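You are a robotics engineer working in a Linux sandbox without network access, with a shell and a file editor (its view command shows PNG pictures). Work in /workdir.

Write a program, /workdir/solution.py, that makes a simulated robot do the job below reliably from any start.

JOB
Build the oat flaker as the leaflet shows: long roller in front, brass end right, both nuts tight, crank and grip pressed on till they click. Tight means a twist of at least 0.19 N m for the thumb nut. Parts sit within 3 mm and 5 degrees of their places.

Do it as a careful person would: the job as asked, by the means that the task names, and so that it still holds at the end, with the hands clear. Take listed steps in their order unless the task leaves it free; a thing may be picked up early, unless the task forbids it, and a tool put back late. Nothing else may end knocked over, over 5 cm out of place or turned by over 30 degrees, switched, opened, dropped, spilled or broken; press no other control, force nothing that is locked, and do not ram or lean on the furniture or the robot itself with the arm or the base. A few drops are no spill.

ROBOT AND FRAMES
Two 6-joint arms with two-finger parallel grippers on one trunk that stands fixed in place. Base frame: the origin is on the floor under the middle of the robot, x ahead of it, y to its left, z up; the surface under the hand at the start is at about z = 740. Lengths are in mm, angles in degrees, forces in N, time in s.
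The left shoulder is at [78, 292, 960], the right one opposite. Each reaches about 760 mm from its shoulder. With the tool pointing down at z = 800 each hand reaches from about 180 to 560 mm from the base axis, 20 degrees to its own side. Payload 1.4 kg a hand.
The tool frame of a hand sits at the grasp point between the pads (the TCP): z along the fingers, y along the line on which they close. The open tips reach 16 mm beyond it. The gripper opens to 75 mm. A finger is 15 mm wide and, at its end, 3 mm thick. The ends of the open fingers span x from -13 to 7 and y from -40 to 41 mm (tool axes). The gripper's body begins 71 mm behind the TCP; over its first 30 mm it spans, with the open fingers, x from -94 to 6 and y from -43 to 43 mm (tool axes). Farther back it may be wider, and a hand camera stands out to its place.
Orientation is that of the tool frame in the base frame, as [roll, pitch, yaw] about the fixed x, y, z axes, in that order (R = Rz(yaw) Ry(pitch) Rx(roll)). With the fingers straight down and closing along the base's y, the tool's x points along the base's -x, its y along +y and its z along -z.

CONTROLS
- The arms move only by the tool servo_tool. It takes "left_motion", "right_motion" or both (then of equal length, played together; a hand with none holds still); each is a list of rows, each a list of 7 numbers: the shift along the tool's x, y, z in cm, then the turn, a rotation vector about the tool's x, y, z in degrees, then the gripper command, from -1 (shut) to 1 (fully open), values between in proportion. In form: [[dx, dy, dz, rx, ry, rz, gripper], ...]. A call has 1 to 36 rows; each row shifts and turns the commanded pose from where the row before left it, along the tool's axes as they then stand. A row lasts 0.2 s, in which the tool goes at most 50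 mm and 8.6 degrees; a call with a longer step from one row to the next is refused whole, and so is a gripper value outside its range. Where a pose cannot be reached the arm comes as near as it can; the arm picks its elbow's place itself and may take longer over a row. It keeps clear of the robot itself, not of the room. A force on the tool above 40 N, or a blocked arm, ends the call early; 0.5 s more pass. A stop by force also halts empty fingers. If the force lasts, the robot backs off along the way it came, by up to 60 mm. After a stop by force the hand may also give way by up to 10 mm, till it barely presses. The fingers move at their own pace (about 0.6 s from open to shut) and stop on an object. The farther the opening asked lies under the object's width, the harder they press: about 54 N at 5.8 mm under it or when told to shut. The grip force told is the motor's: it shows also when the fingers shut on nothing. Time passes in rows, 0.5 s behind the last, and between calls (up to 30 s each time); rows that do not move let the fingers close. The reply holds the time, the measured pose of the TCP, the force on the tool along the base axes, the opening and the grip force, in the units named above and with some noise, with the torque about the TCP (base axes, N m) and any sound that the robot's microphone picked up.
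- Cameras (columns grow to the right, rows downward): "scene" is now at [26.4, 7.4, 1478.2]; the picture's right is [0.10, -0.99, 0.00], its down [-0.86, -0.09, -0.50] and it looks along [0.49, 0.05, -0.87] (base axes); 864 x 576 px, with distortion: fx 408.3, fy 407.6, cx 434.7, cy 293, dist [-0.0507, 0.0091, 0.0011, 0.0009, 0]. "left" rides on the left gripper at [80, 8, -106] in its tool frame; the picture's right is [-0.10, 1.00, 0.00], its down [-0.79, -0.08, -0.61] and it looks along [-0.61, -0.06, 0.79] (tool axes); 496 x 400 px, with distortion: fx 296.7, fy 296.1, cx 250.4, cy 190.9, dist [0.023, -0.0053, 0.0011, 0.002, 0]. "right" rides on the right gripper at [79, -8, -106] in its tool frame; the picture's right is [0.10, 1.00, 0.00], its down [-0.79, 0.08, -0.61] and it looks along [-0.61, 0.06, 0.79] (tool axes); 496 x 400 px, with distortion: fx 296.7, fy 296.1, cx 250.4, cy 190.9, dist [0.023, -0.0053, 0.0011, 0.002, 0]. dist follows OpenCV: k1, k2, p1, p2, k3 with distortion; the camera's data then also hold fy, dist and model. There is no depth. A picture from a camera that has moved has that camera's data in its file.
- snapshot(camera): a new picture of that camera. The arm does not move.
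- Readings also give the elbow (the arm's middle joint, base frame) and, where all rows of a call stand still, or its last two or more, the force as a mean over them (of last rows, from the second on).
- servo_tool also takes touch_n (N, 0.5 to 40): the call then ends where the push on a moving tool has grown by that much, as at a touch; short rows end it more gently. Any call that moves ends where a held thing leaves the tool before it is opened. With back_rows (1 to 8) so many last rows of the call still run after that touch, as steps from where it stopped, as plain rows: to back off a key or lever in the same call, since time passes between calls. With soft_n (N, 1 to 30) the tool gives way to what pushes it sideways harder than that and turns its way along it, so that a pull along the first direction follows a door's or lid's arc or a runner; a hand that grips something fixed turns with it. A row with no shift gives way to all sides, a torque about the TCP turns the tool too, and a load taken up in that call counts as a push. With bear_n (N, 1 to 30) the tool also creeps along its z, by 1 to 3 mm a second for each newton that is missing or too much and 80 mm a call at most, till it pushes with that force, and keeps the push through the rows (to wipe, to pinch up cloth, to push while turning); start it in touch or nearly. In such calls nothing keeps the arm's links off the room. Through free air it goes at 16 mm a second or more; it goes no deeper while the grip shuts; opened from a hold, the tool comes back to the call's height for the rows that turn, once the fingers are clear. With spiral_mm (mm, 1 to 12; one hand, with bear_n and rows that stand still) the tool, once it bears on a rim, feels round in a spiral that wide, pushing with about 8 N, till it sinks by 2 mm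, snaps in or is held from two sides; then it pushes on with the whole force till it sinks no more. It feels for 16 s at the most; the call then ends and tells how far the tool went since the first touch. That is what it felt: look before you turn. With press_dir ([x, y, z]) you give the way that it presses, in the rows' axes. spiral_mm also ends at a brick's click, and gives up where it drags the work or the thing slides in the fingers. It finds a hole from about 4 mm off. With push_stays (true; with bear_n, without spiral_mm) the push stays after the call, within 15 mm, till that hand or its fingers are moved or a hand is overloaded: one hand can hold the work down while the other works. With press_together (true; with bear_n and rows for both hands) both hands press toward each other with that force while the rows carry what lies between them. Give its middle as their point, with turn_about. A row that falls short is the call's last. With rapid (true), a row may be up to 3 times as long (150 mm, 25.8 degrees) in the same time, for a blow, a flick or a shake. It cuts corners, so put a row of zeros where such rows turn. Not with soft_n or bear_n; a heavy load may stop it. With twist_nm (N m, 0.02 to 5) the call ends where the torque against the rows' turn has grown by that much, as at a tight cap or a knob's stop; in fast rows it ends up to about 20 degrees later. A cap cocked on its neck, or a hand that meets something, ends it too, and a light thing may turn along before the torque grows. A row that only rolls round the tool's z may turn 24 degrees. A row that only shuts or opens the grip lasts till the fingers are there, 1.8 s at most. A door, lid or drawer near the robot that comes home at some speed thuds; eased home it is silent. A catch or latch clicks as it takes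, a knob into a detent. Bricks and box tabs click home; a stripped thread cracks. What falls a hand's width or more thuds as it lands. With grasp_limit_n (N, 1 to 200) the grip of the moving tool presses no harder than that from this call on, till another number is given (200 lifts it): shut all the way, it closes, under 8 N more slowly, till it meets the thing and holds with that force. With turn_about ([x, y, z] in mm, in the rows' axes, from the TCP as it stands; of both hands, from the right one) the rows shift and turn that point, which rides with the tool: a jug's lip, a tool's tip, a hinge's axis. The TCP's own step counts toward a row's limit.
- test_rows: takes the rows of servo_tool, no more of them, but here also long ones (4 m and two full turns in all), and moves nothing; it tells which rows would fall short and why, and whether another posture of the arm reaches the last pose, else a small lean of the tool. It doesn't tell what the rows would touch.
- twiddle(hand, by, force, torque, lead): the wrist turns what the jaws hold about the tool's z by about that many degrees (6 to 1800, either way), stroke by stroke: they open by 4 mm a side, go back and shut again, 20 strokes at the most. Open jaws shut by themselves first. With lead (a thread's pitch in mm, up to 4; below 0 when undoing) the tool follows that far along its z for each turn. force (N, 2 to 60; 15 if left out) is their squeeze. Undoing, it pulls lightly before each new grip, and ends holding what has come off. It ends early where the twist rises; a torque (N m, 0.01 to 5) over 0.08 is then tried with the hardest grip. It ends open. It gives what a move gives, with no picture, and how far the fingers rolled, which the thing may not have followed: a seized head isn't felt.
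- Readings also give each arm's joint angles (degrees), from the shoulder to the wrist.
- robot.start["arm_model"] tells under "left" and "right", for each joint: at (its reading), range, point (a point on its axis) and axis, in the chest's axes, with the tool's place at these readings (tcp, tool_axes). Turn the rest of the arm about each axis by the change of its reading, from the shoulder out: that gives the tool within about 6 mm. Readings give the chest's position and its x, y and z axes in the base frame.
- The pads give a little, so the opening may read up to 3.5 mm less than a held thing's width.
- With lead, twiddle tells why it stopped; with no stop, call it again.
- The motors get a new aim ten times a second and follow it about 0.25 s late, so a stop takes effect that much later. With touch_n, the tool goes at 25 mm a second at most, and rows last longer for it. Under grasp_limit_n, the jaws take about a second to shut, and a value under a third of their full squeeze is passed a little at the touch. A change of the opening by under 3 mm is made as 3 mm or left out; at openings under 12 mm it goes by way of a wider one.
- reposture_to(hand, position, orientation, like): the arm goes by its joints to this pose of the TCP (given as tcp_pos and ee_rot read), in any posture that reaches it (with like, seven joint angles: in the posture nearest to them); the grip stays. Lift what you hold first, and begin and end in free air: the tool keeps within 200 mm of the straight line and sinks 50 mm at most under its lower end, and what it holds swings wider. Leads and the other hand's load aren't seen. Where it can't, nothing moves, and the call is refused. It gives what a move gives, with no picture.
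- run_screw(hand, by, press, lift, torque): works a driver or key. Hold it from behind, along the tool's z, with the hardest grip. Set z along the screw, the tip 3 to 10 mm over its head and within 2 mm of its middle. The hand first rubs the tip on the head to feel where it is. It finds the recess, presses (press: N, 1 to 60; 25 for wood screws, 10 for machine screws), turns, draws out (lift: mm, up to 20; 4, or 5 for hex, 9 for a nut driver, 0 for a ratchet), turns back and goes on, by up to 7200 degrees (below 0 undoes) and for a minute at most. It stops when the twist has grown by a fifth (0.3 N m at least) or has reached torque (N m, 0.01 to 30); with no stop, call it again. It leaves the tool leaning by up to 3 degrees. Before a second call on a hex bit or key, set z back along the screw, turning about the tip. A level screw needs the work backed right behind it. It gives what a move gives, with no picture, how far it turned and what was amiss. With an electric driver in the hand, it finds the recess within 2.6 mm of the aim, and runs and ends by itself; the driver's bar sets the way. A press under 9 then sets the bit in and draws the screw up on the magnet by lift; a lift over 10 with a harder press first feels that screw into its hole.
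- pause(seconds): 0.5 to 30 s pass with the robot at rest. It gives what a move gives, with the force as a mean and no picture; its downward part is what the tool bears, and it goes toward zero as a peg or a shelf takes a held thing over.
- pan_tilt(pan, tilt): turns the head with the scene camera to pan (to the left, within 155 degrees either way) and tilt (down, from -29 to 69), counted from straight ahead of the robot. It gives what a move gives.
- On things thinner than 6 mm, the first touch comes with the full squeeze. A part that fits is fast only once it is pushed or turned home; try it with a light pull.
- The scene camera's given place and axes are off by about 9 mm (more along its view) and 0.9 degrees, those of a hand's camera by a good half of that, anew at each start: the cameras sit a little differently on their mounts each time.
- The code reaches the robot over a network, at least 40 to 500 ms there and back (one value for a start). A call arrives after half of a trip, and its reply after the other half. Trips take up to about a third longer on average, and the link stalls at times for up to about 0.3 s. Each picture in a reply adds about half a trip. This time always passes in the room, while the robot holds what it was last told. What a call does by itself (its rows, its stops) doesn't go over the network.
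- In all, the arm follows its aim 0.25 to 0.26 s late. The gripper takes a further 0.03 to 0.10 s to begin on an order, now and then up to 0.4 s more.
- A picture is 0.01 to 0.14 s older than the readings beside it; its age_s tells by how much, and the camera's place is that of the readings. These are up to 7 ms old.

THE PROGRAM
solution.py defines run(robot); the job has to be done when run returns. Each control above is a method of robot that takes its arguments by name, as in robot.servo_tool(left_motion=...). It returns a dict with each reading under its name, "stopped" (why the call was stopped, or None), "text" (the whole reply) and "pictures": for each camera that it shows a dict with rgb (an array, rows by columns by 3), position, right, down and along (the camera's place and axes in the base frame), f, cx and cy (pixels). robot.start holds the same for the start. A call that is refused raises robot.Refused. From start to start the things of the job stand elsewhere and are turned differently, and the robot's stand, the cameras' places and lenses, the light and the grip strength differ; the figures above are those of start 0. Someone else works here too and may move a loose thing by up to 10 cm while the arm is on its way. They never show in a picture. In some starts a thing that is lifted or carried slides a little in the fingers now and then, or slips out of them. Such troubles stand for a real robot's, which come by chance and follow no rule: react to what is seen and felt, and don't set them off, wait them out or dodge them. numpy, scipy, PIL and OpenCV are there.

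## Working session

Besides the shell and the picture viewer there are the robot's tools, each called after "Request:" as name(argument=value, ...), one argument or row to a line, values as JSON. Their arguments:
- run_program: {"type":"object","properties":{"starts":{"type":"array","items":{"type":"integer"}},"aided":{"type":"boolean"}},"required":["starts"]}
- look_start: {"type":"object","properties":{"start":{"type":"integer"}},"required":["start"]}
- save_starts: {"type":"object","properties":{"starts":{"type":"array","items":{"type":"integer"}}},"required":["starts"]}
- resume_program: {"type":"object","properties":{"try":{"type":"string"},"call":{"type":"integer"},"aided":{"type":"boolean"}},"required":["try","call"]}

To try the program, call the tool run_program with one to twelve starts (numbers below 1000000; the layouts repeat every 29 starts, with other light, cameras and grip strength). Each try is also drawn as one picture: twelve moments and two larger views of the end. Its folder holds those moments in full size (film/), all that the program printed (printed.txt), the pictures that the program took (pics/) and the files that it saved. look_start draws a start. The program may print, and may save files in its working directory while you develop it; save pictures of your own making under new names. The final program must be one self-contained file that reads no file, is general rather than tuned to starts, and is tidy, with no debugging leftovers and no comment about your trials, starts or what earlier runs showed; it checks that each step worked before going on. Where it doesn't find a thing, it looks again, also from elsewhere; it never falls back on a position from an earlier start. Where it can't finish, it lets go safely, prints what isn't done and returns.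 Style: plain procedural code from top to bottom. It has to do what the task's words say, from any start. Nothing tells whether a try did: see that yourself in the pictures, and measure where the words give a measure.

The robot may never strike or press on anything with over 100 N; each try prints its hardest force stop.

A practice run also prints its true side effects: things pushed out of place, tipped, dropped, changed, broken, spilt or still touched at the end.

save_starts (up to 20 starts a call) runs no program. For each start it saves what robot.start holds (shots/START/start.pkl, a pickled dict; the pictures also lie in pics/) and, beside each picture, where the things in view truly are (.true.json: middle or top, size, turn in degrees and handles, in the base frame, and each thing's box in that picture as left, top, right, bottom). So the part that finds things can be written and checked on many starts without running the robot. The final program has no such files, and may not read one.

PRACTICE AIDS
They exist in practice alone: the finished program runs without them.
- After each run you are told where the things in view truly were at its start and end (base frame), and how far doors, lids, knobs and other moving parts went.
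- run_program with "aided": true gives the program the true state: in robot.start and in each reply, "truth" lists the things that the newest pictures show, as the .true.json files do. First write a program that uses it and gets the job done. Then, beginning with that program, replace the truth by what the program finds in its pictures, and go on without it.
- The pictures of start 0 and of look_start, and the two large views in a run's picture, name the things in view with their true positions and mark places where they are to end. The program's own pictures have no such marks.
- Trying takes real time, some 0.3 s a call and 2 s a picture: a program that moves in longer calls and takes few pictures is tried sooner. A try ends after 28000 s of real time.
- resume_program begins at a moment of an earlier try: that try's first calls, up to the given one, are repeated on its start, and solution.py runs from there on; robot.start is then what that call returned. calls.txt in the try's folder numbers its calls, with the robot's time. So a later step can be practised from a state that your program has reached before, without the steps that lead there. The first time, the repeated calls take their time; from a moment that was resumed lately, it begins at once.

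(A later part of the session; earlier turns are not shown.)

```bash
cd /workdir && cat src/j_handle.py
```

```text
# ------------------------------------------------------------------ handling parts

IN_HAND = spread((0.4, 0.1, 0.4), (0.15, 0.7, 0.15))
SLID = spread((6.5, 0.4, 6.5), (0.6, 6, 0.6))
LANE = hull_of([box((-40, 220), 80, (0, 60))], 8.0)


def track_held(view, name):
    """Fits a part in the fingers, where it may have slid down."""
    local, down = things[name]["local"], where(things[name]["parent"])[2, :3] * (-1, 0, -1)
    return track(view, name, name, IN_HAND, inv(local), (shift(*14 * down) @ local, SLID))


def is_in_place(robot, hand, name):
    """Looks at a part with a hand's camera. If it is not where it was believed to be, looks for it round there."""
    view, root, point = look(robot, hand), root_of(name), middle_of(name)
    confirm(view, [other for other in near(point, 110) if root_of(other) != root])
    if track_loose(view, root) or shown(view, name) < 70 or things[name]["vouched"] or things[name]["parent"] in HANDS:
        return not turn_about(view, name, 0.25)
    if len(members_of(root)) > 1:
        track_loose(look_at(robot, hand, point, 300), root, 8)
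    elif not search(view, name, point, 130) and not search(look_at(robot, hand, point, 300), name, point, 150):
        belief["phantoms"].append((things[name]["kind"], where(name)))
        lose(name)
    things[name]["vouched"] = things[name]["found"] and np.linalg.norm(middle_of(name) - point) < 3
    return False


def check_place(robot, hand, name):
    if not is_in_place(robot, hand, name):
        raise Mishap("the %s was not where it had been seen" % name)


def examine(robot, name):
    """Looks at a loose part from close by, along its axis, to tell how it lies and which way round."""
    thing, point = things[name], middle_of(name)
    shape, hand = PARTS[thing["kind"]], nearest_hand(point)
    spin = shape["spin"] or 0
    axis, length = where(name)[:3, spin], shape["high"][spin]
    aside = (heading(axis) - heading(point - shoulder(hand)[:3, 3]) + 90) % 180 - 90
    park(robot, OTHER[hand])
    view = look_at(robot, hand, point, 150 + 1.5 * shape["radius"], np.clip(aside, -60, 60) * (abs(axis[2]) < 0.5))
    confirm(view, [other for other in near(point, 110) if other != name])
    thing["fell"], level = True, apply(where(name), shape["points"])[:, 2].min() - TABLE
    if not search(view, name, point, 35, level=level * (level > 14)):
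        check_place(robot, hand, name)
    T, reverse = inv(camera_of(view)) @ where(name), where(name) @ shift(*2 * shape["mid"]) @ turn(1, 180)
    if thing["kind"] == "bearing":
        find_among(view, name, None, [where(name), reverse], spread(1, 1))
    if thing["kind"] in ("grip", "nut"):
        end = length * (inv(T)[spin, 3] > length / 2)
        bore, rim = (np.mean([look_up(view["rgb"][None], 0, pixels(view, apply(T, ring(spin, (0, 0), radius, end)))) for radius in radii])
                     for radii in ((0.7, 1.5, 2.3), (6, 7, 8)))
        log("BORE end", end, "ratio %.2f" % (bore / rim), "eye", inv(T)[:3, 3])
        if (bore < 0.45 * rim) == (end > 0):
            regauge(name, reverse)
    thing["examined"] = True


def outside(hold, T):
    """The pose on a hold's way out from the tool pose T at which the open hand is well clear."""
    hand, world = hold["hand"], surroundings(hold["hand"])
    poses = [shift(*hold["way"] * share) @ T for share in (1.0, 1.5, 2.0, 2.5)]
    rooms = [room(robot_shapes(hand, U, hold["opening"]), world, 15) if slack(hand, U) > 0 else -1 for U in poses]
    return poses[np.argmax(np.array(rooms) - 1.5 * np.arange(4) - 99 * (np.minimum.accumulate(rooms) < 2))]


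def reach_for(robot, name, hold, grasp):
    """Brings the open fingers round a part; `grasp` is the tool's pose in the part's frame."""
    hand = hold["hand"]
    if not arms[OTHER[hand]]["holds"]:
        park(robot, OTHER[hand])
    travel(robot, hand, outside(hold, where(name) @ grasp), hold["opening"])
    arms[hand]["hold"] = hold
    for share in (0.55, 0.0):
        check_place(robot, hand, name)
        T = where(name) @ grasp
        if slack(hand, T) < -2 or room(robot_shapes(hand, T, hold["opening"]), surroundings(hand), 0, TABLE - 1) < -0.5:
            raise Mishap("the %s has to be taken another way" % name)
        settle(robot, hand, shift(*hold["way"] * share) @ T, 3.0 if share else 1.3, 2.0 if share else 1.0)


def draw_back(robot, hold):
    """Opens a hand where it is and draws it back."""
    hand = hold["hand"]
    arms[hand].update(holds=None, span=0.0, exit=outside(hold, where(hand)))
    set_opening(robot, hand, hold["opening"])
    glide(robot, hand, arms[hand]["exit"], 10)
    note_trail(hand)


def note_miss(name, grasp):
    """After a grasp has failed, like ones are shunned. A part that is missed twice running has to be looked for anew."""
    thing, shape = things[name], PARTS[things[name]["kind"]]
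    shape["grasps"]["cost"] += [0.8 * (distance < 12 and angle < 35) for distance, angle in (gap(T, grasp) for T in shape["grasps"]["pose"])]
    loosen(name, 8 * ON_TABLE, upright(where(name), shape["centre"]))
    if thing["missed"] and thing["parent"] not in HANDS:
        lose(name)
    thing["missed"] = not thing["missed"]


def take(robot, name, hold, out, giver=None):
    """Grasps a part and draws it out of its place, or has the other hand give up its hold on it."""
    hand, shape = hold["hand"], PARTS[things[name]["kind"]]
    arm, (grasp, width, fault) = arms[hand], (grasps_of(shape)[key][hold["g"]] for key in ("pose", "width", "fault"))
    regauge(name, nearest_alike(shape, where(name), hold["pose"]))
    reach_for(robot, name, hold, grasp)
    set_opening(robot, hand, 0)
    things[name]["vouched"] = False
    if arm["width"] < 0.3 or fault < LOOSE and not width - 4.5 < arm["width"] < width + 2.5:
        note_miss(name, grasp)
        raise Mishap("the fingers missed the %s" % name)
    things[name]["missed"] = False
    attach(name, hand)
    if fault < LOOSE:
        loosen(name, spread((0.5, 3, 0.5), (3, 1.0, 3)), inv(things[name]["local"]))
        expect(name, inv(grasp), spread((30, 0.25, 30), (0.6, 45, 0.6)), inv(things[name]["local"]))
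    else:
        loosen(name, spread(2, 10), inv(things[name]["local"]))
    arm.update(holds=name, span=width if fault < LOOSE else arm["width"], exit=shift(*out) @ where(hand))
    if giver:
        draw_back(robot, giver)
        park(robot, giver["hand"])
    for _ in range(2):
        if gap(where(hand), arm["exit"])[0] > 6:
            glide(robot, hand, arm["exit"], 8)
            note_trail(hand)
    track_held(look(robot, hand), name)


def set_down(robot, name, hold):
    """Puts the part that a hand holds on the table."""
    hand, shape = hold["hand"], PARTS[things[name]["kind"]]

    def tool(height):
        return shift(z=height) @ hold["pose"] @ inv(things[name]["local"])

    travel(robot, hand, tool(25))
    view = look(robot, hand)
    track_held(view, name)
    confirm(view, near(hold["pose"][:3, 3], 130))
    settle(robot, hand, tool(20), 3.0, 2.0)
    glide(robot, hand, tool(-5), 4)
    offset = apply(where(name), shape["centre"]) - apply(hold["pose"], shape["centre"])
    lay(name, shift(*offset[:2]) @ hold.get("lands", hold["pose"]), 2.0, 3.0)
    things[name].update(fell=True, examined=things[name]["examined"] or not things[name]["fell"] and things[name]["kind"] != "grip")
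    draw_back(robot, hold)
    is_in_place(robot, hand, name)


def way_out(name):
    """How a part is first lifted or drawn out."""
    thing = things[name]
    if thing["parent"]:
        way, free_at = thing["out"]
        return way * max((free_at - where(name)[:3, 3]) @ way, 20)
    return Z * (45 if thing["kind"] in ("long", "short") else 25)


def hand_over(robot, name, finals):
    """Gets a part into one of the final holds by way of the other hand. Returns that hold, or None if there is no such way."""
    start = stance(name, where(name), way_out(name))
    holds = meeting(name, start, finals)
    if not holds:
        return None
    first, giver, taker, final = holds
    take(robot, name, first, start["out"])
    for move in (travel, settle):
        move(robot, giver["hand"], giver["pose"] @ inv(things[name]["local"]))
        if not track_held(look(robot, giver["hand"]), name):
            loosen(name, 4 * IN_HAND, inv(things[name]["local"]))
    take(robot, name, taker, 0 * Z, giver)
    return final


def move_aside(robot, names, finals=(), turn_over=False):
    """Puts the first of these parts that can be moved down elsewhere. Returns whether there was one."""
    for name in names:
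        start = stance(name, where(name), way_out(name))
        holds = stopover(name, start, finals, turn_over)
        if holds:
            take(robot, name, holds[0], start["out"])
            set_down(robot, name, holds[1])
            return True
    return False


def in_the_way(shape, poses, berth):
    return [name for name in loose_things() if name not in ("base", "leaflet")
            and min(clearance(shape, T, PARTS[things[name]["kind"]], where(name), berth) for T in poses) < berth]


def clear(robot, shape, T, but):
    """Keeps a room free from now on, and moves all loose parts but one out of it. Returns how many were moved."""
    belief["reserved"].append((shape, T))
    return sum(move_aside(robot, [name]) for name in in_the_way(shape, [T], 1) if name not in (but, *FIXTURES))


def uncover(robot, name):
    """Clears a lane from a part toward the nearer shoulder. Returns whether anything was moved."""
    point = middle_of(name)
    moved = clear(robot, LANE, shift(*point[:2], TABLE) @ turn(2, heading(shoulder(nearest_hand(point))[:3, 3] - point)), name)
    belief["reserved"].pop()
    return moved > 0


def put_away(robot, hand):
    """Puts down what a hand holds, wherever that can be done with the grasp that it has."""
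    name, g = arms[hand]["holds"], arms[hand]["hold"]["g"]
    shape = PARTS[things[name]["kind"]]
    poses, crowding = spare_poses(name)
    for k, in ranked(hold_costs(shape, poses, [arms[hand]["hold"]]) + crowding, 60):
        hold = is_free(name, poses[k]) and checked_hold(stance(name, poses[k]), HANDS.index(hand), g)
        if hold:
            return set_down(robot, name, hold)
    raise Mishap("there is no room to put the %s down" % name)


def recover(robot):
    """Takes both hands out of the work and empties them."""
    for hand in HANDS[::-1]:
        arm = arms[hand]
        if not arm["holds"] and arm["opening"] < 5:
            set_opening(robot, hand, arm["hold"]["opening"])
        goal, arm["exit"] = arm["exit"], None
        if goal is not None and gap(where(hand), goal)[0] > 8:
            glide(robot, hand, goal, 6)
    for hand, arm in arms.items():
        if arm["holds"]:
            park(robot, OTHER[hand])
            put_away(robot, hand)


def spare(kind):
    """The parts of a kind that are still to be placed; one that is partly in its place comes before all others."""
    names = [name for name, thing in things.items() if thing["kind"] == kind and thing["found"] and not thing["placed"]]
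    if not names:
        raise Mishap("no %s is to be seen" % kind)
    return [name for name in names if things[name]["parent"]] or names


def fetch(robot, kind, pose, out, **wishes):
    """Takes a part of a kind so that it can be brought to a pose. Returns its name and the hold at that pose.

    A hold in which the hand's camera looks past the work is only taken where no other can be had."""
    sighted = True
    for _ in range(10):
        names = sorted(spare(kind), key=lambda name: np.linalg.norm(middle_of(name) - pose[:3, 3]))
        unsure = [name for name in names if not things[name]["examined"] and not things[name]["parent"]]
        for name in names:
            if name in unsure and (things[name]["fell"] or kind == "grip"):
                examine(robot, name)
            start, end = stance(name, where(name), way_out(name)), stance(name, pose, out, fine=True, sighted=sighted, **wishes)
            holds = common_grasp(start, end)
            if holds:
                take(robot, name, holds[0], start["out"])
                return name, holds[1]
        finals, unsure = varied_holds(end), [name for name in unsure if not things[name]["examined"]]
        if finals and move_aside(robot, names, finals):
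            continue
        if unsure:
            examine(robot, unsure[0])
            continue
        hold = hand_over(robot, names[0], finals)
        if hold:
            return names[0], hold
        sighted = not sighted
        if sighted and not (move_aside(robot, names, turn_over=True) or uncover(robot, names[0]) or move_aside(robot, names)):
            break
    raise Mishap("no %s can be held as needed" % kind)


# ------------------------------------------------------------------ fitting parts together

PLAY = dict(long=spread((0.5, 0.05, 0.05), 0.05), crank=spread((0.5, 0.05, 0.05), (2, 0.1, 0.1)))


def fetch_for(robot, kind, host, seat, gates, out=Z, home=1.2, **wishes):
    """Takes a part for a seat on a host. Returns how it has to be fitted there.

    `out` leads away from the seat. The gates are the heights over it of the rims that the part has to be lined up with.
    Under the height `home` the part is in. It may stray from its way by `leeway`, and is pushed with `push` where it catches."""
    name, hold = fetch(robot, kind, where(host) @ seat, where(host)[:3, :3] @ out * (gates[0] + 22), **wishes)
    return dict(name=name, hand=hold["hand"], hold=hold, host=host, local=seat @ hold["like"], out=out, gates=gates, home=home,
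                leeway=5.0, push=3.5)


def tool_over(fit, height):
    return where(fit["host"]) @ shift(*fit["out"] * height) @ fit["local"] @ inv(things[fit["name"]]["local"])


def offset_of(fit):
    return apply(inv(where(fit["host"])), where(fit["name"])[:3, 3]) - fit["local"][:3, 3]


def height_of(fit):
    return offset_of(fit) @ fit["out"]


def is_astray(fit):
    """Whether a part has gone beside its way."""
    return np.linalg.norm(np.cross(offset_of(fit), fit["out"])) > fit["leeway"]


def inward(fit):
    return -where(fit["host"])[:3, :3] @ fit["out"]


def inspect(robot, fit):
    """Looks at a held part and at the work, with the head camera too if the hand's does not show both.
    Returns whether the part was seen."""
    held = work = False
    for camera in (fit["hand"], "scene"):
        if not (held and work):
            view = look(robot, camera)
            held |= track_held(view, fit["name"])
            work |= track_loose(view, "base")
            if fit["host"] in PLAY:
                track(view, fit["host"], fit["host"], PLAY[fit["host"]], EYE)
    return held


def lead(robot, fit, heights, push=0.0, aside=0.0, rock=0.0, swivel=0.0):
    """Aims the part at these heights over its seat, one a row, with a push behind it.

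    So that it finds its fit, it is meanwhile stirred with a fading force, and rocked and swivelled by some degrees."""
    hand, way = fit["hand"], inward(fit)
    axes = frame(where(fit["name"])[:3, 3], np.cross(way, X if abs(way[0]) < 0.7 else Y), way)
    phases, rows = dice.uniform(0, 2 * np.pi, 7), []
    for k, height in enumerate(heights):
        wave = np.sin(2 * np.pi * k / np.array([6.1, 4.6, 8.3, 6.9, 9.7, 5.3, 4.0]) + phases) * (k < len(heights) - 1)
        start = min(1, (k + 1) / 3)
        stir = start * (1 - 0.5 * k / len(heights)) * wave[:5] * (aside, aside, rock, rock, swivel)
        T = axes @ twist(spread(0, stir[2:])) @ inv(axes) @ tool_over(fit, height)
        force = axes[:3, :3] @ (*stir[:2], start * push)
        rows.append(bearing_on(hand, T, axes[:3, 3], force) + 1.3 * FRICTION * np.r_[wave[[5, 6, 6]], 0, 0, 0])
    play_joints(robot, {hand: rows})


def line_up(robot, fit, height):
    """Holds the part still, by sight, straight before its seat."""
    hand = fit["hand"]
    for _ in range(4):
        settle(robot, hand, tool_over(fit, height), tries=1)
        inspect(robot, fit)
        off = untwist(inv(where(fit["name"])) @ where(fit["host"]) @ shift(*fit["out"] * height_of(fit)) @ fit["local"])
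        if np.linalg.norm(off[:3]) < 1.1 and np.degrees(np.linalg.norm(off[3:])) < 0.8:
            return


def slide_on(robot, fit):
    """Leads a part on toward its seat, stirring it where it catches. Returns whether it came so far that it can be let go."""
    stalls, lowest = 0, np.inf
    while stalls < 3 and height_of(fit) > fit["home"] and not is_astray(fit):
        before = height_of(fit)
        lowest, gate = min(lowest, before), next((k for k, gate in enumerate(fit["gates"]) if abs(before - gate) < 2.5), None)
        if not stalls:
            goal = max(-2, before - 24, *[gate - 5 for gate in fit["gates"] if gate < before + 2])
            pace = np.clip((before - goal) / 9, 1, 3)
            lead(robot, fit, np.r_[np.arange(before - pace, goal, -pace), goal, goal, goal])
            stalls = int(before - height_of(fit) < max(1.5, min(before - goal - 3, 12)))
            continue
        if gate is None:
            lead(robot, fit, [before - 1] * 16, fit["push"] + 1.5 * (stalls - 1), 1.8, 1.2 * stalls, 1)
        else:
            lead(robot, fit, [before - 1] * 20, fit["push"], 1.2 + 0.6 * stalls, 2.0 * (stalls - 1) * (gate > 0), 2)
        stalls = 0 if lowest - height_of(fit) > 2.2 else stalls + 1
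    relax(robot, fit["hand"])
    if stalls:
        inspect(robot, fit)
    return height_of(fit) < max(fit["home"] + 1.3, fit["gates"][-1] - 6) and not is_astray(fit)


def slide_in(robot, fit):
    """Leads a part past its gates to its seat. If it sticks or goes astray, draws it back and tries anew."""
    hand, gate = fit["hand"], fit["gates"][0]
    for _ in range(8):
        if height_of(fit) > gate - 2.5:
            line_up(robot, fit, gate + 4)
        if slide_on(robot, fit):
            return
        if is_astray(fit):
            glide(robot, hand, shift(*inward(fit) * (height_of(fit) - gate - 9)) @ where(hand), 6)
        else:
            lead(robot, fit, height_of(fit) + np.array([2, 4, 6, 8, 8]))
    things[fit["name"]].update(examined=False, fell=True)
    raise Mishap("the %s would not go in" % fit["name"])


def insert(robot, fit):
    """Carries a held part to its seat and sets it in. One that slips out close by is taken to have dropped in."""
    name, hand, gate = fit["name"], fit["hand"], fit["gates"][0]
    travel(robot, hand, tool_over(fit, gate + 22))
    if not inspect(robot, fit):
        raise Mishap("the %s has shifted in the fingers" % name)
    try:
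        settle(robot, hand, tool_over(fit, gate + 8), tries=1)
        slide_in(robot, fit)
    except Mishap:
        if things[name]["found"]:
            raise
        things[name]["found"] = True


def let_go(robot, fit):
    """Leaves a part on its host."""
    things[fit["name"]]["out"] = -inward(fit), where(fit["name"])[:3, 3] + inward(fit) * (height_of(fit) - fit["gates"][0] - 22)
    attach(fit["name"], fit["host"])
    draw_back(robot, fit["hold"])


def find_among(view, name, host, poses, sd, least=0.45):
    """Believes a part to have that one of several poses on a host which fits the picture best; the first is favoured.
    Returns whether it is seen there; if not, the belief stays as it was."""
    before, cov, covers, fits = dict(things[name]), belief["cov"], covers_for(view, name), []
    for k, local in enumerate(poses):
        belief["cov"] = cov.copy()
        put(name, host, local, sd)
        fit = judged(view, name, covers)
        fits.append((fit["trust"] + 0.02 * (k == 0), fit, local, belief["cov"]))
    _, fit, things[name]["local"], belief["cov"] = max(fits, key=lambda found: found[0])
    if fit["trust"] > least:
        take_fit(fit, fit["slope"])
        return True
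    things[name].update(before)
    belief["cov"] = cov
    return False


def find_askew(views, name, host, poses):
    """Believes a part to have the pose, widely round one of these, that fits all pictures best. Returns whether it is seen there."""
    def fits(local, sd):
        put(name, host, local, sd)
        return [judged(view, name, covers_for(view, name)) for view in views]

    found = [inv(where(host)) @ camera_of(view) @ fit["pose"]
             for local in poses for view, fit in zip(views, fits(local, spread(6, 6))) if fit["trust"] > 0.5]
    best = max(found + poses[:1], key=lambda local: sum(fit["trust"] for fit in fits(local, spread(1.5, 1.5))))
    return sum(find_among(view, name, host, [best], spread(1.5, 1.5), 0.5) for view in views) > 1


def views_of(robot, hand, name):
    """Pictures of a part on the work: from where a hand is and then, as long as more are asked for, from round about."""
    point = middle_of(name)
    for eye, aside in ((hand, None), (hand, 0), (OTHER[hand], 0), (hand, 45 * SIDE[hand])):
        if aside is not None:
            park(robot, OTHER[eye])
        view = look(robot, eye) if aside is None else look_at(robot, eye, point, 250, aside)
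        track_loose(view, "base", but=name)
        yield view


def spot_on(robot, hand, name, poses, sd):
    """Finds a part on the base in one of these poses."""
    if not any(find_among(view, name, "base", poses, sd) for view in views_of(robot, hand, name)):
        lose(name)
        raise Mishap("the %s is not where it was left" % name)


def check_seated(robot, hand, name, seat, out):
    """Makes sure by sight that a part that was let go sits in its seat. If it does not, finds how it sits."""
    host, left, views, doubts = things[name]["parent"], things[name]["local"], [], 0
    seat = nearest_alike(PARTS[things[name]["kind"]], seat, left)
    raised = [shift(*out * height) @ seat for height in (0, 3, 6, 12, 20, 28, 36)]
    for view in views_of(robot, hand, name):
        views.append(dict(view, rides="base", mount=inv(where("base")) @ camera_of(view)))
        if find_among(view, name, host, raised[:4] + [left], spread(0.6, 0.7)):
            distance, angle = gap(things[name]["local"], seat)
            if distance < 2.4 and angle < 4:
                expect(name, seat, spread(0.5, 0.5))
                things[name]["placed"] = True
                return
            doubts += 1
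            if doubts > 1:
                break
    if not find_askew(views, name, host, [left] + raised):
        lose(name)
    raise Mishap("the %s does not sit in its place" % name)
```

```bash
cd /workdir && cat src/c_parts.py src/i_look.py
```

```text
# ------------------------------------------------------------------ the parts
# Each part has the axes of the finished flaker: x to the right, y to the back, z up.

BOTH = (-1, 1)
X, Y, Z = np.eye(3)
ROUGH, LOOSE = 2.0, 4.0


def span(side, a, b):
    return sorted((side * a, side * b))


def walls(levels, thick, colour):
    """A square funnel through levels of (height, half length, half width)."""
    found = []
    for pair in zip(levels, levels[1:]):
        for s in BOTH:
            for along in BOTH:
                found.append(solid([((s, u)[::along][0] * (x - d), (s, u)[::along][1] * (y - d), z)
                                    for z, x, y in pair for d in (0, thick) for u in BOTH], colour))
    return found


def resting(shape, down):
    """The pose in which a shape lies on z = 0, over the origin, with about this side down."""
    planes = ConvexHull(shape["points"]).equations
    way = -(planes[:, :3] @ shape["centre"] + planes[:, 3]) / np.maximum(planes[:, :3] @ down, 1e-9)
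    up = -down if shape["spin"] is not None else -planes[way.argmin(), :3]
    T = inv(frame(shape["centre"], np.cross(up, X if abs(up[0]) < 0.7 else Y), up))
    return shift(z=-apply(T, shape["points"])[:, 2].min()) @ T


def flat(width, axis, *centres, fault=0.0):
    """Places where a part can be pinched along an axis. From a fault of ROUGH on, that is only good for moving it;
    from LOOSE on, the part shifts in the fingers."""
    return [(np.array(centre, float), axis, width, fault) for centre in centres]


def around(width, axis, *centres, angles=range(0, 180, 15), fault=0.0):
    """Places where something round can be pinched from all sides."""
    return [pinch for a in angles for pinch in flat(width, apply(turn(axis, a), np.eye(3)[(axis + 2) % 3]), *centres, fault=fault)]


def askew(width, axis, *centres, angle=22):
    """Pinches that meet a part at an angle, so that it turns as the fingers shut."""
    return [pinch for side in BOTH for pinch in flat(width, apply(turn(2, side * angle), axis), *centres, fault=LOOSE)]


def part(solids, holes=(), centre=None, downs=(-Z,), usual=1, spin=None, twin=None, mark=None, faint=0.0, pinches=(), step=2.5):
    """A part's shape with the sides it can lie on (`downs`, of which the first `usual` are likely), the axis it is round about (`spin`),
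    and the axis of a half turn that changes nothing (`twin`) or the one solid that shows a half turn about z (`mark`).
    `faint` is the share of its edges that hardly show."""
    shape = model(solids + [mark] if mark else solids, holes, step)
    shape.update(centre=shape["mid"] if centre is None else np.array(centre, float), usual=usual, spin=spin, faint=faint, pinches=pinches,
                 twins=[EYE] if twin is None else [EYE, turn(twin, 180)], mark=mark and model([mark]))
    spins = [EYE] if spin is None else [turn(spin, a) for a in range(0, 360, 15)]
    return dict(shape, rests=[resting(shape, down) for down in downs], alike=np.array([A @ B for A in shape["twins"] for B in spins]))


def roller(**more):
    solids = [rod(0, (0, 0), 18, (-30.8, 30.8), "steel"), *[rod(0, (0, 0), 3.9, span(s, 30.8, 72), "steel") for s in BOTH]]
    shape = part(solids, centre=(0, 0, 0), spin=0, pinches=flat(36, Y, (0, 0, 0), (-16, 0, 0), (16, 0, 0)), **more)
    return dict(shape, rests=[shift(z=28), shift(z=18)])


PARTS = dict(
    base=part([box(88.2, 68.8, (0, 13.2), "green"), box(35.6, 68.3, (13.2, 18.7), "wood"),
               *[box(span(s, 54.4, 87.9), 68.3, (13.2, 18.7), "wood") for s in BOTH],
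               *[box(span(s, 35.6, 54.4), span(t, 55.3, 68.3), (13.2, 18.7), "wood") for s in BOTH for t in BOTH],
               *[rod(2, (45 * s, 0), 2.85, (13.2, 148), "steel") for s in BOTH]],
              centre=(0, 0, 15), mark=box(29.5, (51, 60.4), (18.7, 30.1), "wood")),
    cheek=part([box(8.9, 55, (0, 75), "wood"), box(8.9, 10.2, (75, 105), "wood"),
                *[box(8.9, span(s, 27, 55), (75, 105), "wood") for s in BOTH]], [(2, (0, 0), 3.5, 105)],
               downs=(-Z, X, Y, Z), twin=2,
               pinches=flat(18, X, *[(0, y, z) for y in (0, 20, 40) for z in (15, 40, 62)], (0, 0, 90), (0, 41, 90))
               + flat(28, Y, (0, 41, 92), fault=ROUGH) + flat(20.4, Y, (0, 0, 92), fault=ROUGH)),
    bearing=part([box(12.6, 4.3, (0, 7.7), "bronze"), *[box(12.6, span(s, 4.3, 7.83), (0, 30), "bronze") for s in BOTH],
                  *[box(span(s, 9.5, 12.6), span(t, 7.83, 11.05), (0, 30), "bronze") for s in BOTH for t in BOTH]],
                 downs=(-Z, X, Y, Z), twin=2, step=1.5,
                 pinches=flat(25.2, X, (0, 0, 15), (0, 0, 20)) + flat(22.1, Y, (0, 0, 15), fault=ROUGH) + flat(30, Z, (0, 0, 15), fault=ROUGH)
                 + askew(33, X, (0, 0, 15), angle=30) + askew(33, Y, (0, 0, 15), angle=30)),
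    short=roller(twin=2),
    long=roller(mark=rod(0, (0, 0), 3.9, (72, 98), "brass")),
    keeper=part([box(8.95, 55, (13.3, 25), "brown"), *[box(8.9, span(s, 14.85, 22.45), (0, 13.3), "brown") for s in BOTH]],
                [(2, (0, 0), 3.5, 25)], centre=(0, 0, 17), downs=(-Z, X, Z), twin=2,
                pinches=flat(18, X, *[(0, y, 19) for y in (0, 19, 38, 48)]) + flat(11.7, Z, (0, 0, 19), (0, 38, 19), fault=ROUGH)
                + around(21, 1, *[(0, y, 19) for y in (0, 35, 47)], angles=(30, 45, 60, 120, 135, 150), fault=LOOSE)),
    deck=part([*[box(span(s, 23.5, 60), 55, (0, 7.7), "green") for s in BOTH], *[box(23.5, span(s, 17.6, 55), (0, 7.7), "green") for s in BOTH]],
              [(2, (45 * s, 0), 3.7, 7.7) for s in BOTH], twin=2,
              pinches=flat(36.5, X, *[(41.75, y, 4.5) for y in (-9, 0, 9)]) + flat(37.4, Y, *[(x, 36.3, 4.5) for x in (-13, 0, 13)])
              + askew(45, X, (41.75, 0, 4.5)) + askew(46, Y, (0, 36.3, 4.5))),
    nut=part([rod(2, (0, 0), 12.25, (0, 16), "brass")], downs=(-Z, X), spin=2, step=1.5,
             pinches=flat(24.5, Y, (0, 0, 9)) + flat(16, Z, (0, 0, 8), fault=ROUGH)),
    crank=part([rod(0, (0, 0), 11, (0, 15.4), "red"), box((0, 9.65), 7.25, (-71, -7), "red"), rod(0, (0, -62.7), 3.7, (9.65, 27.8), "steel")],
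               [(0, (0, 0), 5.3, 0)], centre=(7, 0, -27), downs=(-Y, Y, -X, X), usual=3,
               pinches=flat(15.4, X, (7.7, 0, 0)) + flat(9.65, X, (4.8, 0, -24), (4.8, 0, -40)) + flat(22, Y, (7.7, 0, 0)) + flat(14.5, Y, (4.8, 0, -30))),
    grip=part([rod(0, (0, 0), 10.6, (0, 47), "brown")], downs=(-X, -Z), usual=2, spin=0, step=2.0, pinches=flat(21.2, Y, (24, 0, 0), (34, 0, 0))),
    hopper=part(walls([(0, 21.2, 16), (6.5, 21.2, 16)], 3, "cream") + walls([(6.5, 24.7, 18.5), (24.1, 24.7, 18.5), (70.1, 48, 43), (88, 48, 43)], 3, "cream"),
                centre=(0, 0, 53), downs=(-Z, X, Y, Z), twin=2, faint=0.1,
                pinches=flat(3, X, *[(46.5, y, 80) for y in (-24, 0, 24)]) + flat(3, Y, *[(x, 41.5, 80) for x in (-28, 0, 28)])
                + flat(49.4, X, (0, 0, 14)) + flat(37, Y, (0, 0, 14))
                + askew(18, X, (46.5, -8, 82), (46.5, 8, 82)) + askew(18, Y, (-12, 41.5, 82), (12, 41.5, 82))),
    lid=part([box(44.3, 39.3, (0, 7.5), "wood"), box(50, 45, (7.5, 13.2), "wood"), rod(2, (0, 0), 7.6, (13.2, 23.9), "brown"),
              rod(2, (0, 0), 10.9, (23.9, 34), "brown")], centre=(0, 0, 9), twin=2, faint=0.1, pinches=around(21.8, 2, (0, 0, 28))),
    box=part([box(35, 50.1, (0, 3.4), "wood"), *walls([(3.4, 35, 50.1), (45, 35, 50.1)], 3.85, "wood"),
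              rod(1, (0, 26), 5, (-59.3, -50.1), "brown"), rod(1, (0, 26), 7.7, (-67.8, -59.3), "brown")], centre=(0, -3, 18), downs=(-Z, X, -X),
             pinches=flat(3.85, X, *[(33.1 * s, y, 35) for s in BOTH for y in (-30, 0, 30)]) + flat(3.85, Y, (0, 48.2, 35), (0, -48.2, 40))
             + around(15.4, 1, (0, -63.5, 26))),
    rack=part([box(58.3, 50.2, (0, 5.8), "wood"), *[box(span(s, 45.4, 55.3), y, z, "wood") for s in BOTH for y, z in (
        (50.2, (5.8, 24)), (31.2, (24, 30.6)), ((39.6, 50.2), (24, 30.6)), ((-50.2, -39.6), (24, 30.6)))]], twin=2),
    leaflet=part([solid([(x, y + d, z) for x in (-218, 218) for y, z in ((0, 0), (154, 268)) for d in (0, 3)], "paper")], step=8.0))
PARTS["leaflet"].update(rests=[shift(y=-77)], yaws=(-130, -50))


# ------------------------------------------------------------------ looking

STOCK = dict(base=1, deck=1, box=1, lid=1, leaflet=1, hopper=1, long=1, short=1, rack=1, cheek=2, crank=1, keeper=2, grip=1, nut=2,
             bearing=4)
FIXTURES = ("leaflet", "rack")
LOOKOUTS = [(x, y, TABLE) for x in (330, 560) for y in (-380, -130, 120, 340, 540)]


def begin(robot):
    arms.clear()
    things.clear()
    belief.update(cov=np.zeros((0, 0)), white={}, phantoms=[], reserved=[], clicked=False)
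    for hand in HANDS:
        reading, picture = reading_in(robot.start, hand), robot.start["pictures"][hand]
        arms[hand] = dict(error=ARM_USUAL.copy(), block=new_block(ARM_SPREAD), reading=reading, aim=reading, opening=75.0, holds=None,
                          span=0.0, exit=None, trail=np.zeros(6), free=np.zeros(6), given=inv(reading) @ camera_place(picture),
                          mount=find_mount(new_view(picture), hand, robot.start[hand + "_grip_width"]))
    note_reply(robot.start)
    add_thing("scene", None)
    for kind, count in STOCK.items():
        for k in range(count):
            add_thing(kind if count == 1 else "%s %d" % (kind, k + 1), kind)


def look(robot, camera):
    reply = robot.snapshot(camera=camera)
    note_sound(reply)
    view = dict(new_view(reply["pictures"][camera]), rides=camera, mount=EYE, shades=[])
    if camera in HANDS:
        arm = arms[camera]
        note_reading(camera, camera_place(view) @ inv(arm["given"]))
        if arm["mount"] is None and arm["width"] > 70:
            arm["mount"] = find_mount(view, camera, arm["width"])
        view["mount"] = MOUNT[camera] if arm["mount"] is None else arm["mount"]
        view["shades"] = [(shape, inv(view["mount"]) @ T) for shape, T in own_shades(camera, max(arm["width"], arm["span"]))]
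    for hand in set(HANDS) - {camera}:
        T = where(hand)
        links = robot_shapes(hand, T, arms[hand]["width"]) + [(UPPER_LINK, chain(hand, joints_for(hand, T))[1], 0)]
        view["shades"] += [(shape, inv(camera_of(view)) @ U) for shape, U, _ in links]
    return view


def nearest_hand(point):
    return "left" if point[1] > 0 else "right"


def look_at(robot, hand, point, far, aside=0):
    """Takes a picture of a place with a hand's camera, from this far and, if it can, this much from the side."""
    world = surroundings(hand)
    for berth, more, swing, tilt in itertools.product((35, 20), (0, 50, 110, 180), (aside, aside / 2, 0, -25, 25), (0, 18, -15, 35, 50)):
        T = turn(2, heading(point - shoulder(hand)[:3, 3]) + swing) @ turn(1, -tilt) @ DOWN
        T[:3, 3] = point - apply(T @ MOUNT[hand], (0, 0, far + more))
        if slack(hand, T) > 4 and room(robot_shapes(hand, T, 75), world, berth) >= berth:
            travel(robot, hand, T, 75)
            return look(robot, hand)
    raise Mishap("no place to look from")


def middle_of(name):
    return apply(where(name), PARTS[things[name]["kind"]]["mid"])


def loose_things():
    return [name for name, thing in things.items() if thing["found"] and thing["parent"] is None]


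def near(point, reach):
    """The known things round a place that are not in a hand."""
    return [name for name, thing in things.items() if thing["found"] and thing["parent"] not in HANDS and name != "leaflet"
            and np.linalg.norm(middle_of(name) - point) < reach + PARTS[thing["kind"]]["radius"] / 2]


def missing():
    return [name for name, thing in things.items() if thing["kind"] and not thing["found"]]


def hunt(robot):
    """Looks from close by, all over the table and on top of the work, for the parts that the head camera does not show.
    If that is in vain, they are judged less strictly from then on."""
    for aside in (0, 40, -40):
        spots = [(*middle_of(name)[:2], TABLE) for name in missing() if things[name]["fell"]]
        for spot in np.array(spots + [(*middle_of("base")[:2], TABLE)] * bool(spots) + LOOKOUTS):
            if not set(missing()) - set(FIXTURES):
                return
            hand = nearest_hand(spot - (0, aside, 0))
            park(robot, OTHER[hand])
            try:
                view = look_at(robot, hand, spot, 300, aside)
            except Mishap:
                continue
            confirm(view, near(spot, 160))
            for name in missing():
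                if name != "leaflet" and not search(view, name, spot, 200, 0.52) and things[name]["fell"]:
                    search(view, name, middle_of("base"), 95, 0.55, 137.9 if things["deck"]["placed"] else 18.7)
    belief["phantoms"].clear()
    for name in missing():
        things[name]["lenience"] = min(things[name]["lenience"] + 0.04, 0.12)


def note_bench(view):
    """Notes the bounds within which there must be table, given that it is about square to the robot: as far as things lie on it
    and, at the sides, as far as the picture shows it unbroken."""
    feet = [P[:2] for shape, T in known_shapes(None) for P in apply(T, shape["points"]) if P[2] < TABLE + 15]
    for side in BOTH:
        ys = max(side * y for _, y in feet) + np.arange(0, 200, 4)
        lines = apply(inv(camera_of(view)), [[(x, side * y, TABLE) for y in ys] for x in range(380, 600, 10)])
        tone = look_up(cv2.blur(view["tone"], (3, 3))[None], 0, pixels(view, lines))
        whole = np.cumprod(np.linalg.norm(tone[:, 3:] - tone[:, :-3], axis=2) < 0.07, axis=1).sum(1)
        feet.append((480, side * (ys[int(np.percentile(whole, 75))] - 40)))
    normals = np.array([turn(2, side + slant)[:2, 0] for side in range(0, 360, 90) for slant in (-6, 0, 6)])
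    belief.update(bench=np.c_[normals, -(np.array(feet) @ normals.T).max(0)], front=min(x for x, _ in feet))


def survey(robot):
    """Finds all things with the head camera, and ties both hands' cameras to it by way of the base."""
    note_reply(robot.pan_tilt(pan=5, tilt=60))
    for hand in HANDS:
        park(robot, hand, 75)
    put("scene", None, camera_place(robot.snapshot(camera="scene")["pictures"]["scene"]), spread((9, 9, 12), 1.0))
    view = look(robot, "scene")
    for name in missing():
        search(view, name, least=dict(base=0.35, leaflet=0.2).get(name, 0.47))
    if not things["base"]["found"]:
        hunt(robot)
    for hand in HANDS:
        fits = 0
        for aside, far in ((0, 340), (30, 320), (-25, 380), (15, 420)):
            fits += fits < 2 and tie_in(look_at(robot, hand, apply(where("base"), (0, 0, 30)), far, aside * SIDE[hand]))
        park(robot, hand)
    hunt(robot)
    note_bench(view)


def refresh(robot):
    """Checks with the head camera that the loose things are still where they were, and finds those that are not."""
    for hand in HANDS:
        park(robot, hand)
    view, gone = look(robot, "scene"), []
    for root in set(loose_things()) - set(FIXTURES):
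        name = max(members_of(root), key=lambda name: shown(view, name))
        if shown(view, name) > 0.6 * whole_length(view, PARTS[things[name]["kind"]], inv(camera_of(view)) @ where(name)):
            if judged(view, name, covers_for(view, name))["merit"] < 0.4:
                gone.append(root)
    for root in sorted(gone):
        if len(members_of(root)) > 1:
            track_loose(view, root, 8)
        else:
            search(view, root, middle_of(root), 135)
    for name in missing():
        if name not in FIXTURES and not search(view, name, middle_of(name), 135):
            search(view, name)
    hunt(robot)
```

```bash
cd /workdir && cat src/l_job.py
```

```text
# ------------------------------------------------------------------ the steps of the leaflet

NUT_OPENING = 36.0
NUT_TORQUE = 0.33
NUT_CLUTCH = 15.0
GRIP_SEAT = shift(10.2, 0, -62.7)
CRANK_ROOM = hull_of([box((88, 290), (-70, 35), (0, 60))], 8.0)
FINGERTIPS = np.array([(x, y, 16.0) for x in (-5, 6.3) for y in (-3, 3)])


def mount(robot, kind, host, seat, gates):
    """Fetches a part and sets it down into its seat on the host."""
    fit = fetch_for(robot, kind, host, seat, gates)
    insert(robot, fit)
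    let_go(robot, fit)
    check_seated(robot, fit["hand"], fit["name"], seat, Z)


def mount_bearing(robot, side, back):
    cheek = min((name for name in things if things[name]["kind"] == "cheek"), key=lambda name: -side * things[name]["local"][0, 3])
    mount(robot, "bearing", cheek, shift(0, 18.6 * back * np.sign(things[cheek]["local"][1, 1]), 75.4), [30])


def nut_stroke(name, seat):
    """The hand that can turn a nut farthest in one go, and the tool's poses on the base for that stroke."""
    strokes = []
    for hand, tilt in itertools.product(HANDS, (0, 8, 15)):
        world = surroundings(hand, (name,), PARKED[OTHER[hand]])
        grasps = sorted((seat @ shift(z=11) @ turn(2, angle) @ DOWN @ turn(1, -tilt) @ shift(0.5, 0, -11) for angle in range(0, 360, 6)),
                        key=lambda grasp: joints_for(hand, where("base") @ grasp)[5])

        def is_good(grasp):
            T = where("base") @ grasp
            return min(slack(hand, T), slack(hand, shift(z=22) @ T) + 2) > 4 and room(robot_shapes(hand, T, NUT_OPENING), world, 2) >= 2

        runs = [list(run) for good, run in itertools.groupby(grasps, is_good) if good]
        strokes += [(len(run) - tilt / 4, hand, run) for run in runs if len(run) > 4]
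    if not strokes:
        raise Mishap("there is no room to turn the %s" % name)
    return max(strokes, key=lambda stroke: stroke[0])[1:]


def twist_felt(hand):
    return arms[hand]["torque"] @ Z


def tighten(robot, hand, end):
    """Twists a firmly held nut ever harder, going no farther than the tool pose `end`. Returns whether it bore the twist that is wanted."""
    felt = []
    for torque in range(650, 1400, 60):
        T = where(hand)
        play_joints(robot, {hand: [bearing_on(hand, T, T[:3, 3], 0 * Z, -torque * Z)] * 5})
        felt = felt[-2:] + [twist_felt(hand)]
        log("TIGHTEN", torque, "%.2f" % twist_felt(hand), tw(inv(T) @ where(hand)), arms[hand]["force"], arms[hand]["width"])
        if len(felt) == 3 and not NUT_TORQUE / 2 < np.mean(felt) < NUT_TORQUE or gap(where(hand), end)[1] < 10:
            break
    relax(robot, hand)
    return sum(felt) / 3 >= NUT_TORQUE


def run_down(robot, name, seat):
    """Screws a nut down, stroke by stroke, in a light grip that slips when the nut is home, and then tightens it.
    Returns the hand."""
    hand, grasps = nut_stroke(name, seat)
    hold, home = dict(hand=hand, opening=NUT_OPENING, way=22 * Z), False
    log("STROKE", hand, len(grasps) * 6)
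    reach_for(robot, name, hold, inv(things[name]["local"]) @ grasps[0])
    for _ in range(10 + 900 // len(grasps)):
        poses = [where("base") @ grasp for grasp in grasps]
        set_opening(robot, hand, 0, 200 if home else NUT_CLUTCH)
        if not 20 < arms[hand]["width"] < 27:
            raise Mishap("the fingers missed the %s" % name)
        if not home:
            play_joints(robot, {hand: [bearing_on(hand, T, T[:3, 3], -1.5 * Z) for T in poses]})
        elif tighten(robot, hand, poses[-1]):
            draw_back(robot, hold)
            return hand
        felt = twist_felt(hand)
        log("TURNED", "%.2f" % felt, tw(inv(poses[-1]) @ where(hand)), arms[hand]["force"], arms[hand]["width"])
        set_opening(robot, hand, NUT_OPENING)
        reached = np.argmin([gap(T, where(hand))[1] for T in poses])
        play_joints(robot, {hand: [joint_aim(hand, T) for T in poses[reached::-1]]})
        view = look(robot, hand)
        track_loose(view, "base")
        track(view, name, name, spread((0.1, 0.1, 0.7), 0.1), EYE)
        home = not home and (felt > 0.15 or things[name]["local"][2, 3] < seat[2, 3] - 0.3)
        log("NUT", tw(inv(seat) @ things[name]["local"]))
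        settle(robot, hand, where("base") @ grasps[0], 1.5, 1.5)
    raise Mishap("the %s would not go tight" % name)


def screw_nut(robot, side):
    """Sets a nut on its rod and turns it down till it is tight."""
    seat = shift(45 * side, 0, 137.9)
    if not things[spare("nut")[0]]["parent"]:
        fit = fetch_for(robot, "nut", "base", seat, [10.1], home=6.5)
        insert(robot, fit)
        let_go(robot, fit)
    name = spare("nut")[0]
    spot_on(robot, nearest_hand(middle_of(name)), name, [shift(z=height) @ seat for height in (5, 2, 8)], spread((0.7, 0.7, 1.5), 1.5))
    check_seated(robot, run_down(robot, name, seat), name, seat, Z)


def find_swing(robot):
    """Looks how far the crank has swung about its shaft. Returns the picture."""
    hub = shift(*things["crank"]["local"][:3, 3] * X)
    for far, aside in ((240, 35), (280, 10), (240, 60)):
        view = look_at(robot, "right", apply(where("base"), (105, -5, 75)), far, aside)
        track_loose(view, "base")
        if find_among(view, "crank", "long", [hub @ turn(0, angle) for angle in (0, 15, 30, 45, 60, 75, 90, 105, -15, -30)],
                      spread((2, 0.4, 0.4), (6, 1.5, 1.5))):
            log("SWING", tw(inv(where("base")) @ where("crank")), "on long", tw(things["crank"]["local"]))
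            return view
    if not things["crank"]["placed"]:
        lose("crank")
    raise Mishap("the crank is not to be seen on its shaft")


def press_pose(hand, name, point, way):
    """The pose in which shut fingertips lie on a point of a part, to push it along a way with the least strain on the wrist."""
    poses = np.array([frame(point, np.cross(Y + Z, way), way) @ turn(1, dip) @ turn(0, swing) @ turn(2, roll)
                      for dip in range(-40, 41, 8) for swing in range(-40, 41, 8) for roll in range(0, 360, 20)])
    for T in poses:
        ahead = FINGERTIPS @ (way @ T[:3, :3])
        T[:3, 3] -= T[:3, :3] @ FINGERTIPS[ahead > ahead.max() - 0.5].mean(0)
    strain = [np.linalg.norm(lead_for(hand, T, point, way)[3:]) for T in poses]
    cost = pose_cost(hand, poses, 0, (-30 * way, 8 * way)) + 4 * np.array(strain) + 4 * (1 - poses[:, :3, 2] @ way)
    worlds = [surroundings(hand, skip, PARKED[OTHER[hand]]) for skip in ((), (name, things[name]["parent"]))]
    for k, in ranked(cost, 500):
        if all(room(robot_shapes(hand, shift(*way * ahead) @ poses[k], 0), worlds[int(ahead > 0)], 4) >= 4 for ahead in (-30, -12, 1)):
            return poses[k]
    raise Mishap("there is no room to press on the %s" % name)


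def touch(robot, hand, name, point, way):
    """Lays shut fingertips on a point of a part. Returns the tool's pose and that point, as they are then known."""
    grasp, point = inv(where(name)) @ press_pose(hand, name, point, way), apply(inv(where(name)), point)
    travel(robot, hand, shift(*-30 * way) @ where(name) @ grasp, 0)
    arms[hand]["hold"] = dict(opening=0)
    for before in (14, 7):
        track_loose(look(robot, hand), "base")
        settle(robot, hand, shift(*-before * way) @ where(name) @ grasp)
    glide(robot, hand, shift(*way) @ where(name) @ grasp, 2)
    return where(name) @ grasp, apply(where(name), point)


def press_home(robot, name, end):
    """Holds the work down with the left hand and presses on the end of a part with the right, ever harder, till it clicks."""
    down, along = where("base")[:3, :3] @ (0.34, 0, -0.94), -where("base")[:3, 0]
    rest, spot = touch(robot, "left", "deck", apply(where("base"), (-25, -38, 137.9)), down)
    T, point = touch(robot, "right", name, apply(where(name), end * X), along)
    play_joints(robot, {"left": [bearing_on("left", rest, spot, force * down) for force in range(3, 25, 3)]})
    log("BRACED", arms["left"]["force"], tw(inv(rest) @ where("left")), "tool", inv(where("base"))[:3, :3] @ T[:3, 2] * 10)
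    for force in range(4, 42, 3):
        if belief["clicked"] or -arms["right"]["force"] @ along > 34 or (where("right") - T)[:3, 3] @ along > 14:
            break
        play_joints(robot, {"right": [bearing_on("right", T, point, (force - less) * along) for less in (2, 1, 0, 0)]})
        log("PRESS", force, inv(where("base"))[:3, :3] @ (where("right") - T)[:3, 3], tw(inv(T) @ where("right"))[3:],
            inv(where("base"))[:3, :3] @ arms["right"]["force"], "left", arms["left"]["force"], belief["clicked"])
    for hand in HANDS[::-1]:
        relax(robot, hand)
        glide(robot, hand, arms[hand]["exit"], 6)
    loosen("long", spread((1, 0.1, 0.1), 0.1))
    track_loose(look(robot, "right"), "base", 2)
    park(robot, "left")


def click_on(robot, name, end):
    """Sees to it that a part that is on its pin has clicked home."""
    for _ in range(3):
        view = find_swing(robot)
        if name == "grip" and not find_among(view, name, "crank", [shift(out) @ GRIP_SEAT for out in (2, 0, 5, 10)], spread((2, 0.4, 0.4), 1.5)):
            lose(name)
            raise Mishap("the grip is not to be seen on its pin")
        if belief["clicked"]:
            return
        press_home(robot, name, end)
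    raise Mishap("the %s did not click" % name)


def slip_on(robot, name, host, seat, gate, **wishes):
    """Fetches a part and slips it onto its pin as far as it goes lightly."""
    fit = fetch_for(robot, name, host, seat, [gate], X, 3.0, **wishes)
    belief["clicked"] = False
    insert(robot, fit)
    let_go(robot, fit)


def mount_crank(robot):
    if not things["crank"]["parent"]:
        clear(robot, CRANK_ROOM, where("base"), "crank")
        regauge("long", nearest_alike(PARTS["long"], where("long"), where("base")))
        loosen("long", spread((1.2, 0.1, 0.1), 0.1))
        slip_on(robot, "crank", "long", shift(86), 12, likes=np.array([turn(0, angle) for angle in range(0, 91, 15)]))
    click_on(robot, "crank", 15.4)
    things["crank"]["placed"] = True


def mount_grip(robot):
    if not things["grip"]["parent"]:
        slip_on(robot, "grip", "crank", GRIP_SEAT, 17.6)
    click_on(robot, "grip", 47)
    check_seated(robot, "right", "grip", GRIP_SEAT, X)


def start_box(robot, seat, short):
    """Sets the box between the cheeks as far as a hand that holds its front wall can go under the deck.
    The hand's camera then looks past the work, so it is first turned toward it."""
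    seat = shift(y=-short) @ seat
    fit = dict(fetch_for(robot, "box", "base", shift(z=6) @ seat, [106 - short, 7], -Y), leeway=14.0, push=2.0)
    hand = fit["hand"]
    T, world = tool_over(fit, 126 - short), surroundings(hand)
    turned = [T @ upright(T, 0 * Z) @ turn(2, angle) @ inv(upright(T, 0 * Z)) for angle in range(-30, 31, 6)]
    turned = [U for U in turned if slack(hand, U) > 1 and room(load_of(hand, U) + robot_shapes(hand, U, 4), world, 7) >= 7]
    travel(robot, hand, max(turned, key=lambda U: (U @ MOUNT[hand])[:3, 2] @ inward(fit), default=T))
    for _ in range(2):
        inspect(robot, fit)
    insert(robot, fit)
    if arms[hand]["holds"]:
        inspect(robot, fit)
        fit["local"] = shift(y=1.0, z=-1) @ seat
        glide(robot, hand, tool_over(fit, 0), 1.5)
    let_go(robot, fit)
    spot_on(robot, hand, "box", [seat], spread((0.7, 4, 0.3), (0.3, 0.3, 1)))


def slide_box(robot):
    """Starts the box from the front and pushes it to the stop bar with a fingertip on its knob."""
    seat = shift(0, 0.9, 18.7)
    if not things["box"]["parent"]:
        start_box(robot, seat, 59.5)
    hand, way, short = nearest_hand(middle_of("base")), where("base")[:3, 1], seat[1, 3] - things["box"]["local"][1, 3]

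    def tool(left):
        tip = frame(apply(where("base") @ seat, (0, -70.5 - left, 26)), np.cross(Z, way), way)
        return tip @ turn(1, 50 + 0.3 * left) @ turn(2, 90 * SIDE[hand]) @ shift(-0.6, 0, -16)

    park(robot, OTHER[hand])
    travel(robot, hand, tool(short + 18), 0)
    arms[hand]["hold"] = dict(opening=0)
    track_loose(look(robot, hand), "base")
    settle(robot, hand, tool(short + 8))
    rows = [joint_aim(hand, tool(left)) for left in np.arange(short + 5, -2, -3)]
    push = lead_for(hand, tool(0), tool(0)[:3, 3], 2.5 * way)
    play_joints(robot, {hand: rows + [rows[-1] + share * push for share in (0.3, 0.6, 1, 1, 0.5, 0)]})
    put("box", "base", shift(y=min(0, (where(hand) - tool(0))[:3, 3] @ way)) @ seat, spread(1, 0.5))
    glide(robot, hand, tool(25), 6)
    glide(robot, hand, shift(z=50) @ tool(70), 12)
    arms[hand]["exit"] = None
    check_seated(robot, hand, "box", seat, -Y)


STEPS = ([("base", place_base)]
         + [("cheek", mount, "cheek", "base", shift(45 * side, 0, 13.2), [136, 5.5]) for side in BOTH]
         + [("bearing", mount_bearing, side, back) for back in (1, -1) for side in BOTH]
         + [("short roller", mount, "short", "base", shift(0, 18.6, 100.2), [36, 22]),
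            ("long roller", mount, "long", "base", shift(0, -18.6, 100.2), [36, 22])]
         + [("keeper", mount, "keeper", "base", shift(45 * side, 0, 105.2), [31, 13.3]) for side in BOTH]
         + [("deck", mount, "deck", "base", shift(0, 0, 130.2), [20.6])]
         + [("nut", screw_nut, side) for side in BOTH]
         + [("crank", mount_crank), ("grip", mount_grip),
            ("hopper", mount, "hopper", "deck", shift(z=1.2), [6.5]),
            ("lid", mount, "lid", "hopper", shift(z=80.5), [7.5]), ("box", slide_box)])


def attempt(robot, label, step, *details):
    """Does a step, starting it anew after a mishap. Returns whether it got done."""
    for _ in range(14):
        try:
            recover(robot)
            step(robot, *details)
            return True
        except (Mishap, robot.Refused) as trouble:
            print("%s: %s" % (label, trouble))
    return False


def withdraw(robot):
    for hand in HANDS:
        park(robot, hand, 75)


def do_step(robot, step, *details):
    refresh(robot)
    step(robot, *details)


def run(robot):
    begin(robot)
    left = list(STEPS)
    if attempt(robot, "finding the parts", survey):
        while left and attempt(robot, left[0][0], do_step, *left[0][1:]):
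            left.pop(0)
    attempt(robot, "drawing back", withdraw)
    print("not done: " + ", ".join(step[0] for step in left) if left else "done")
```

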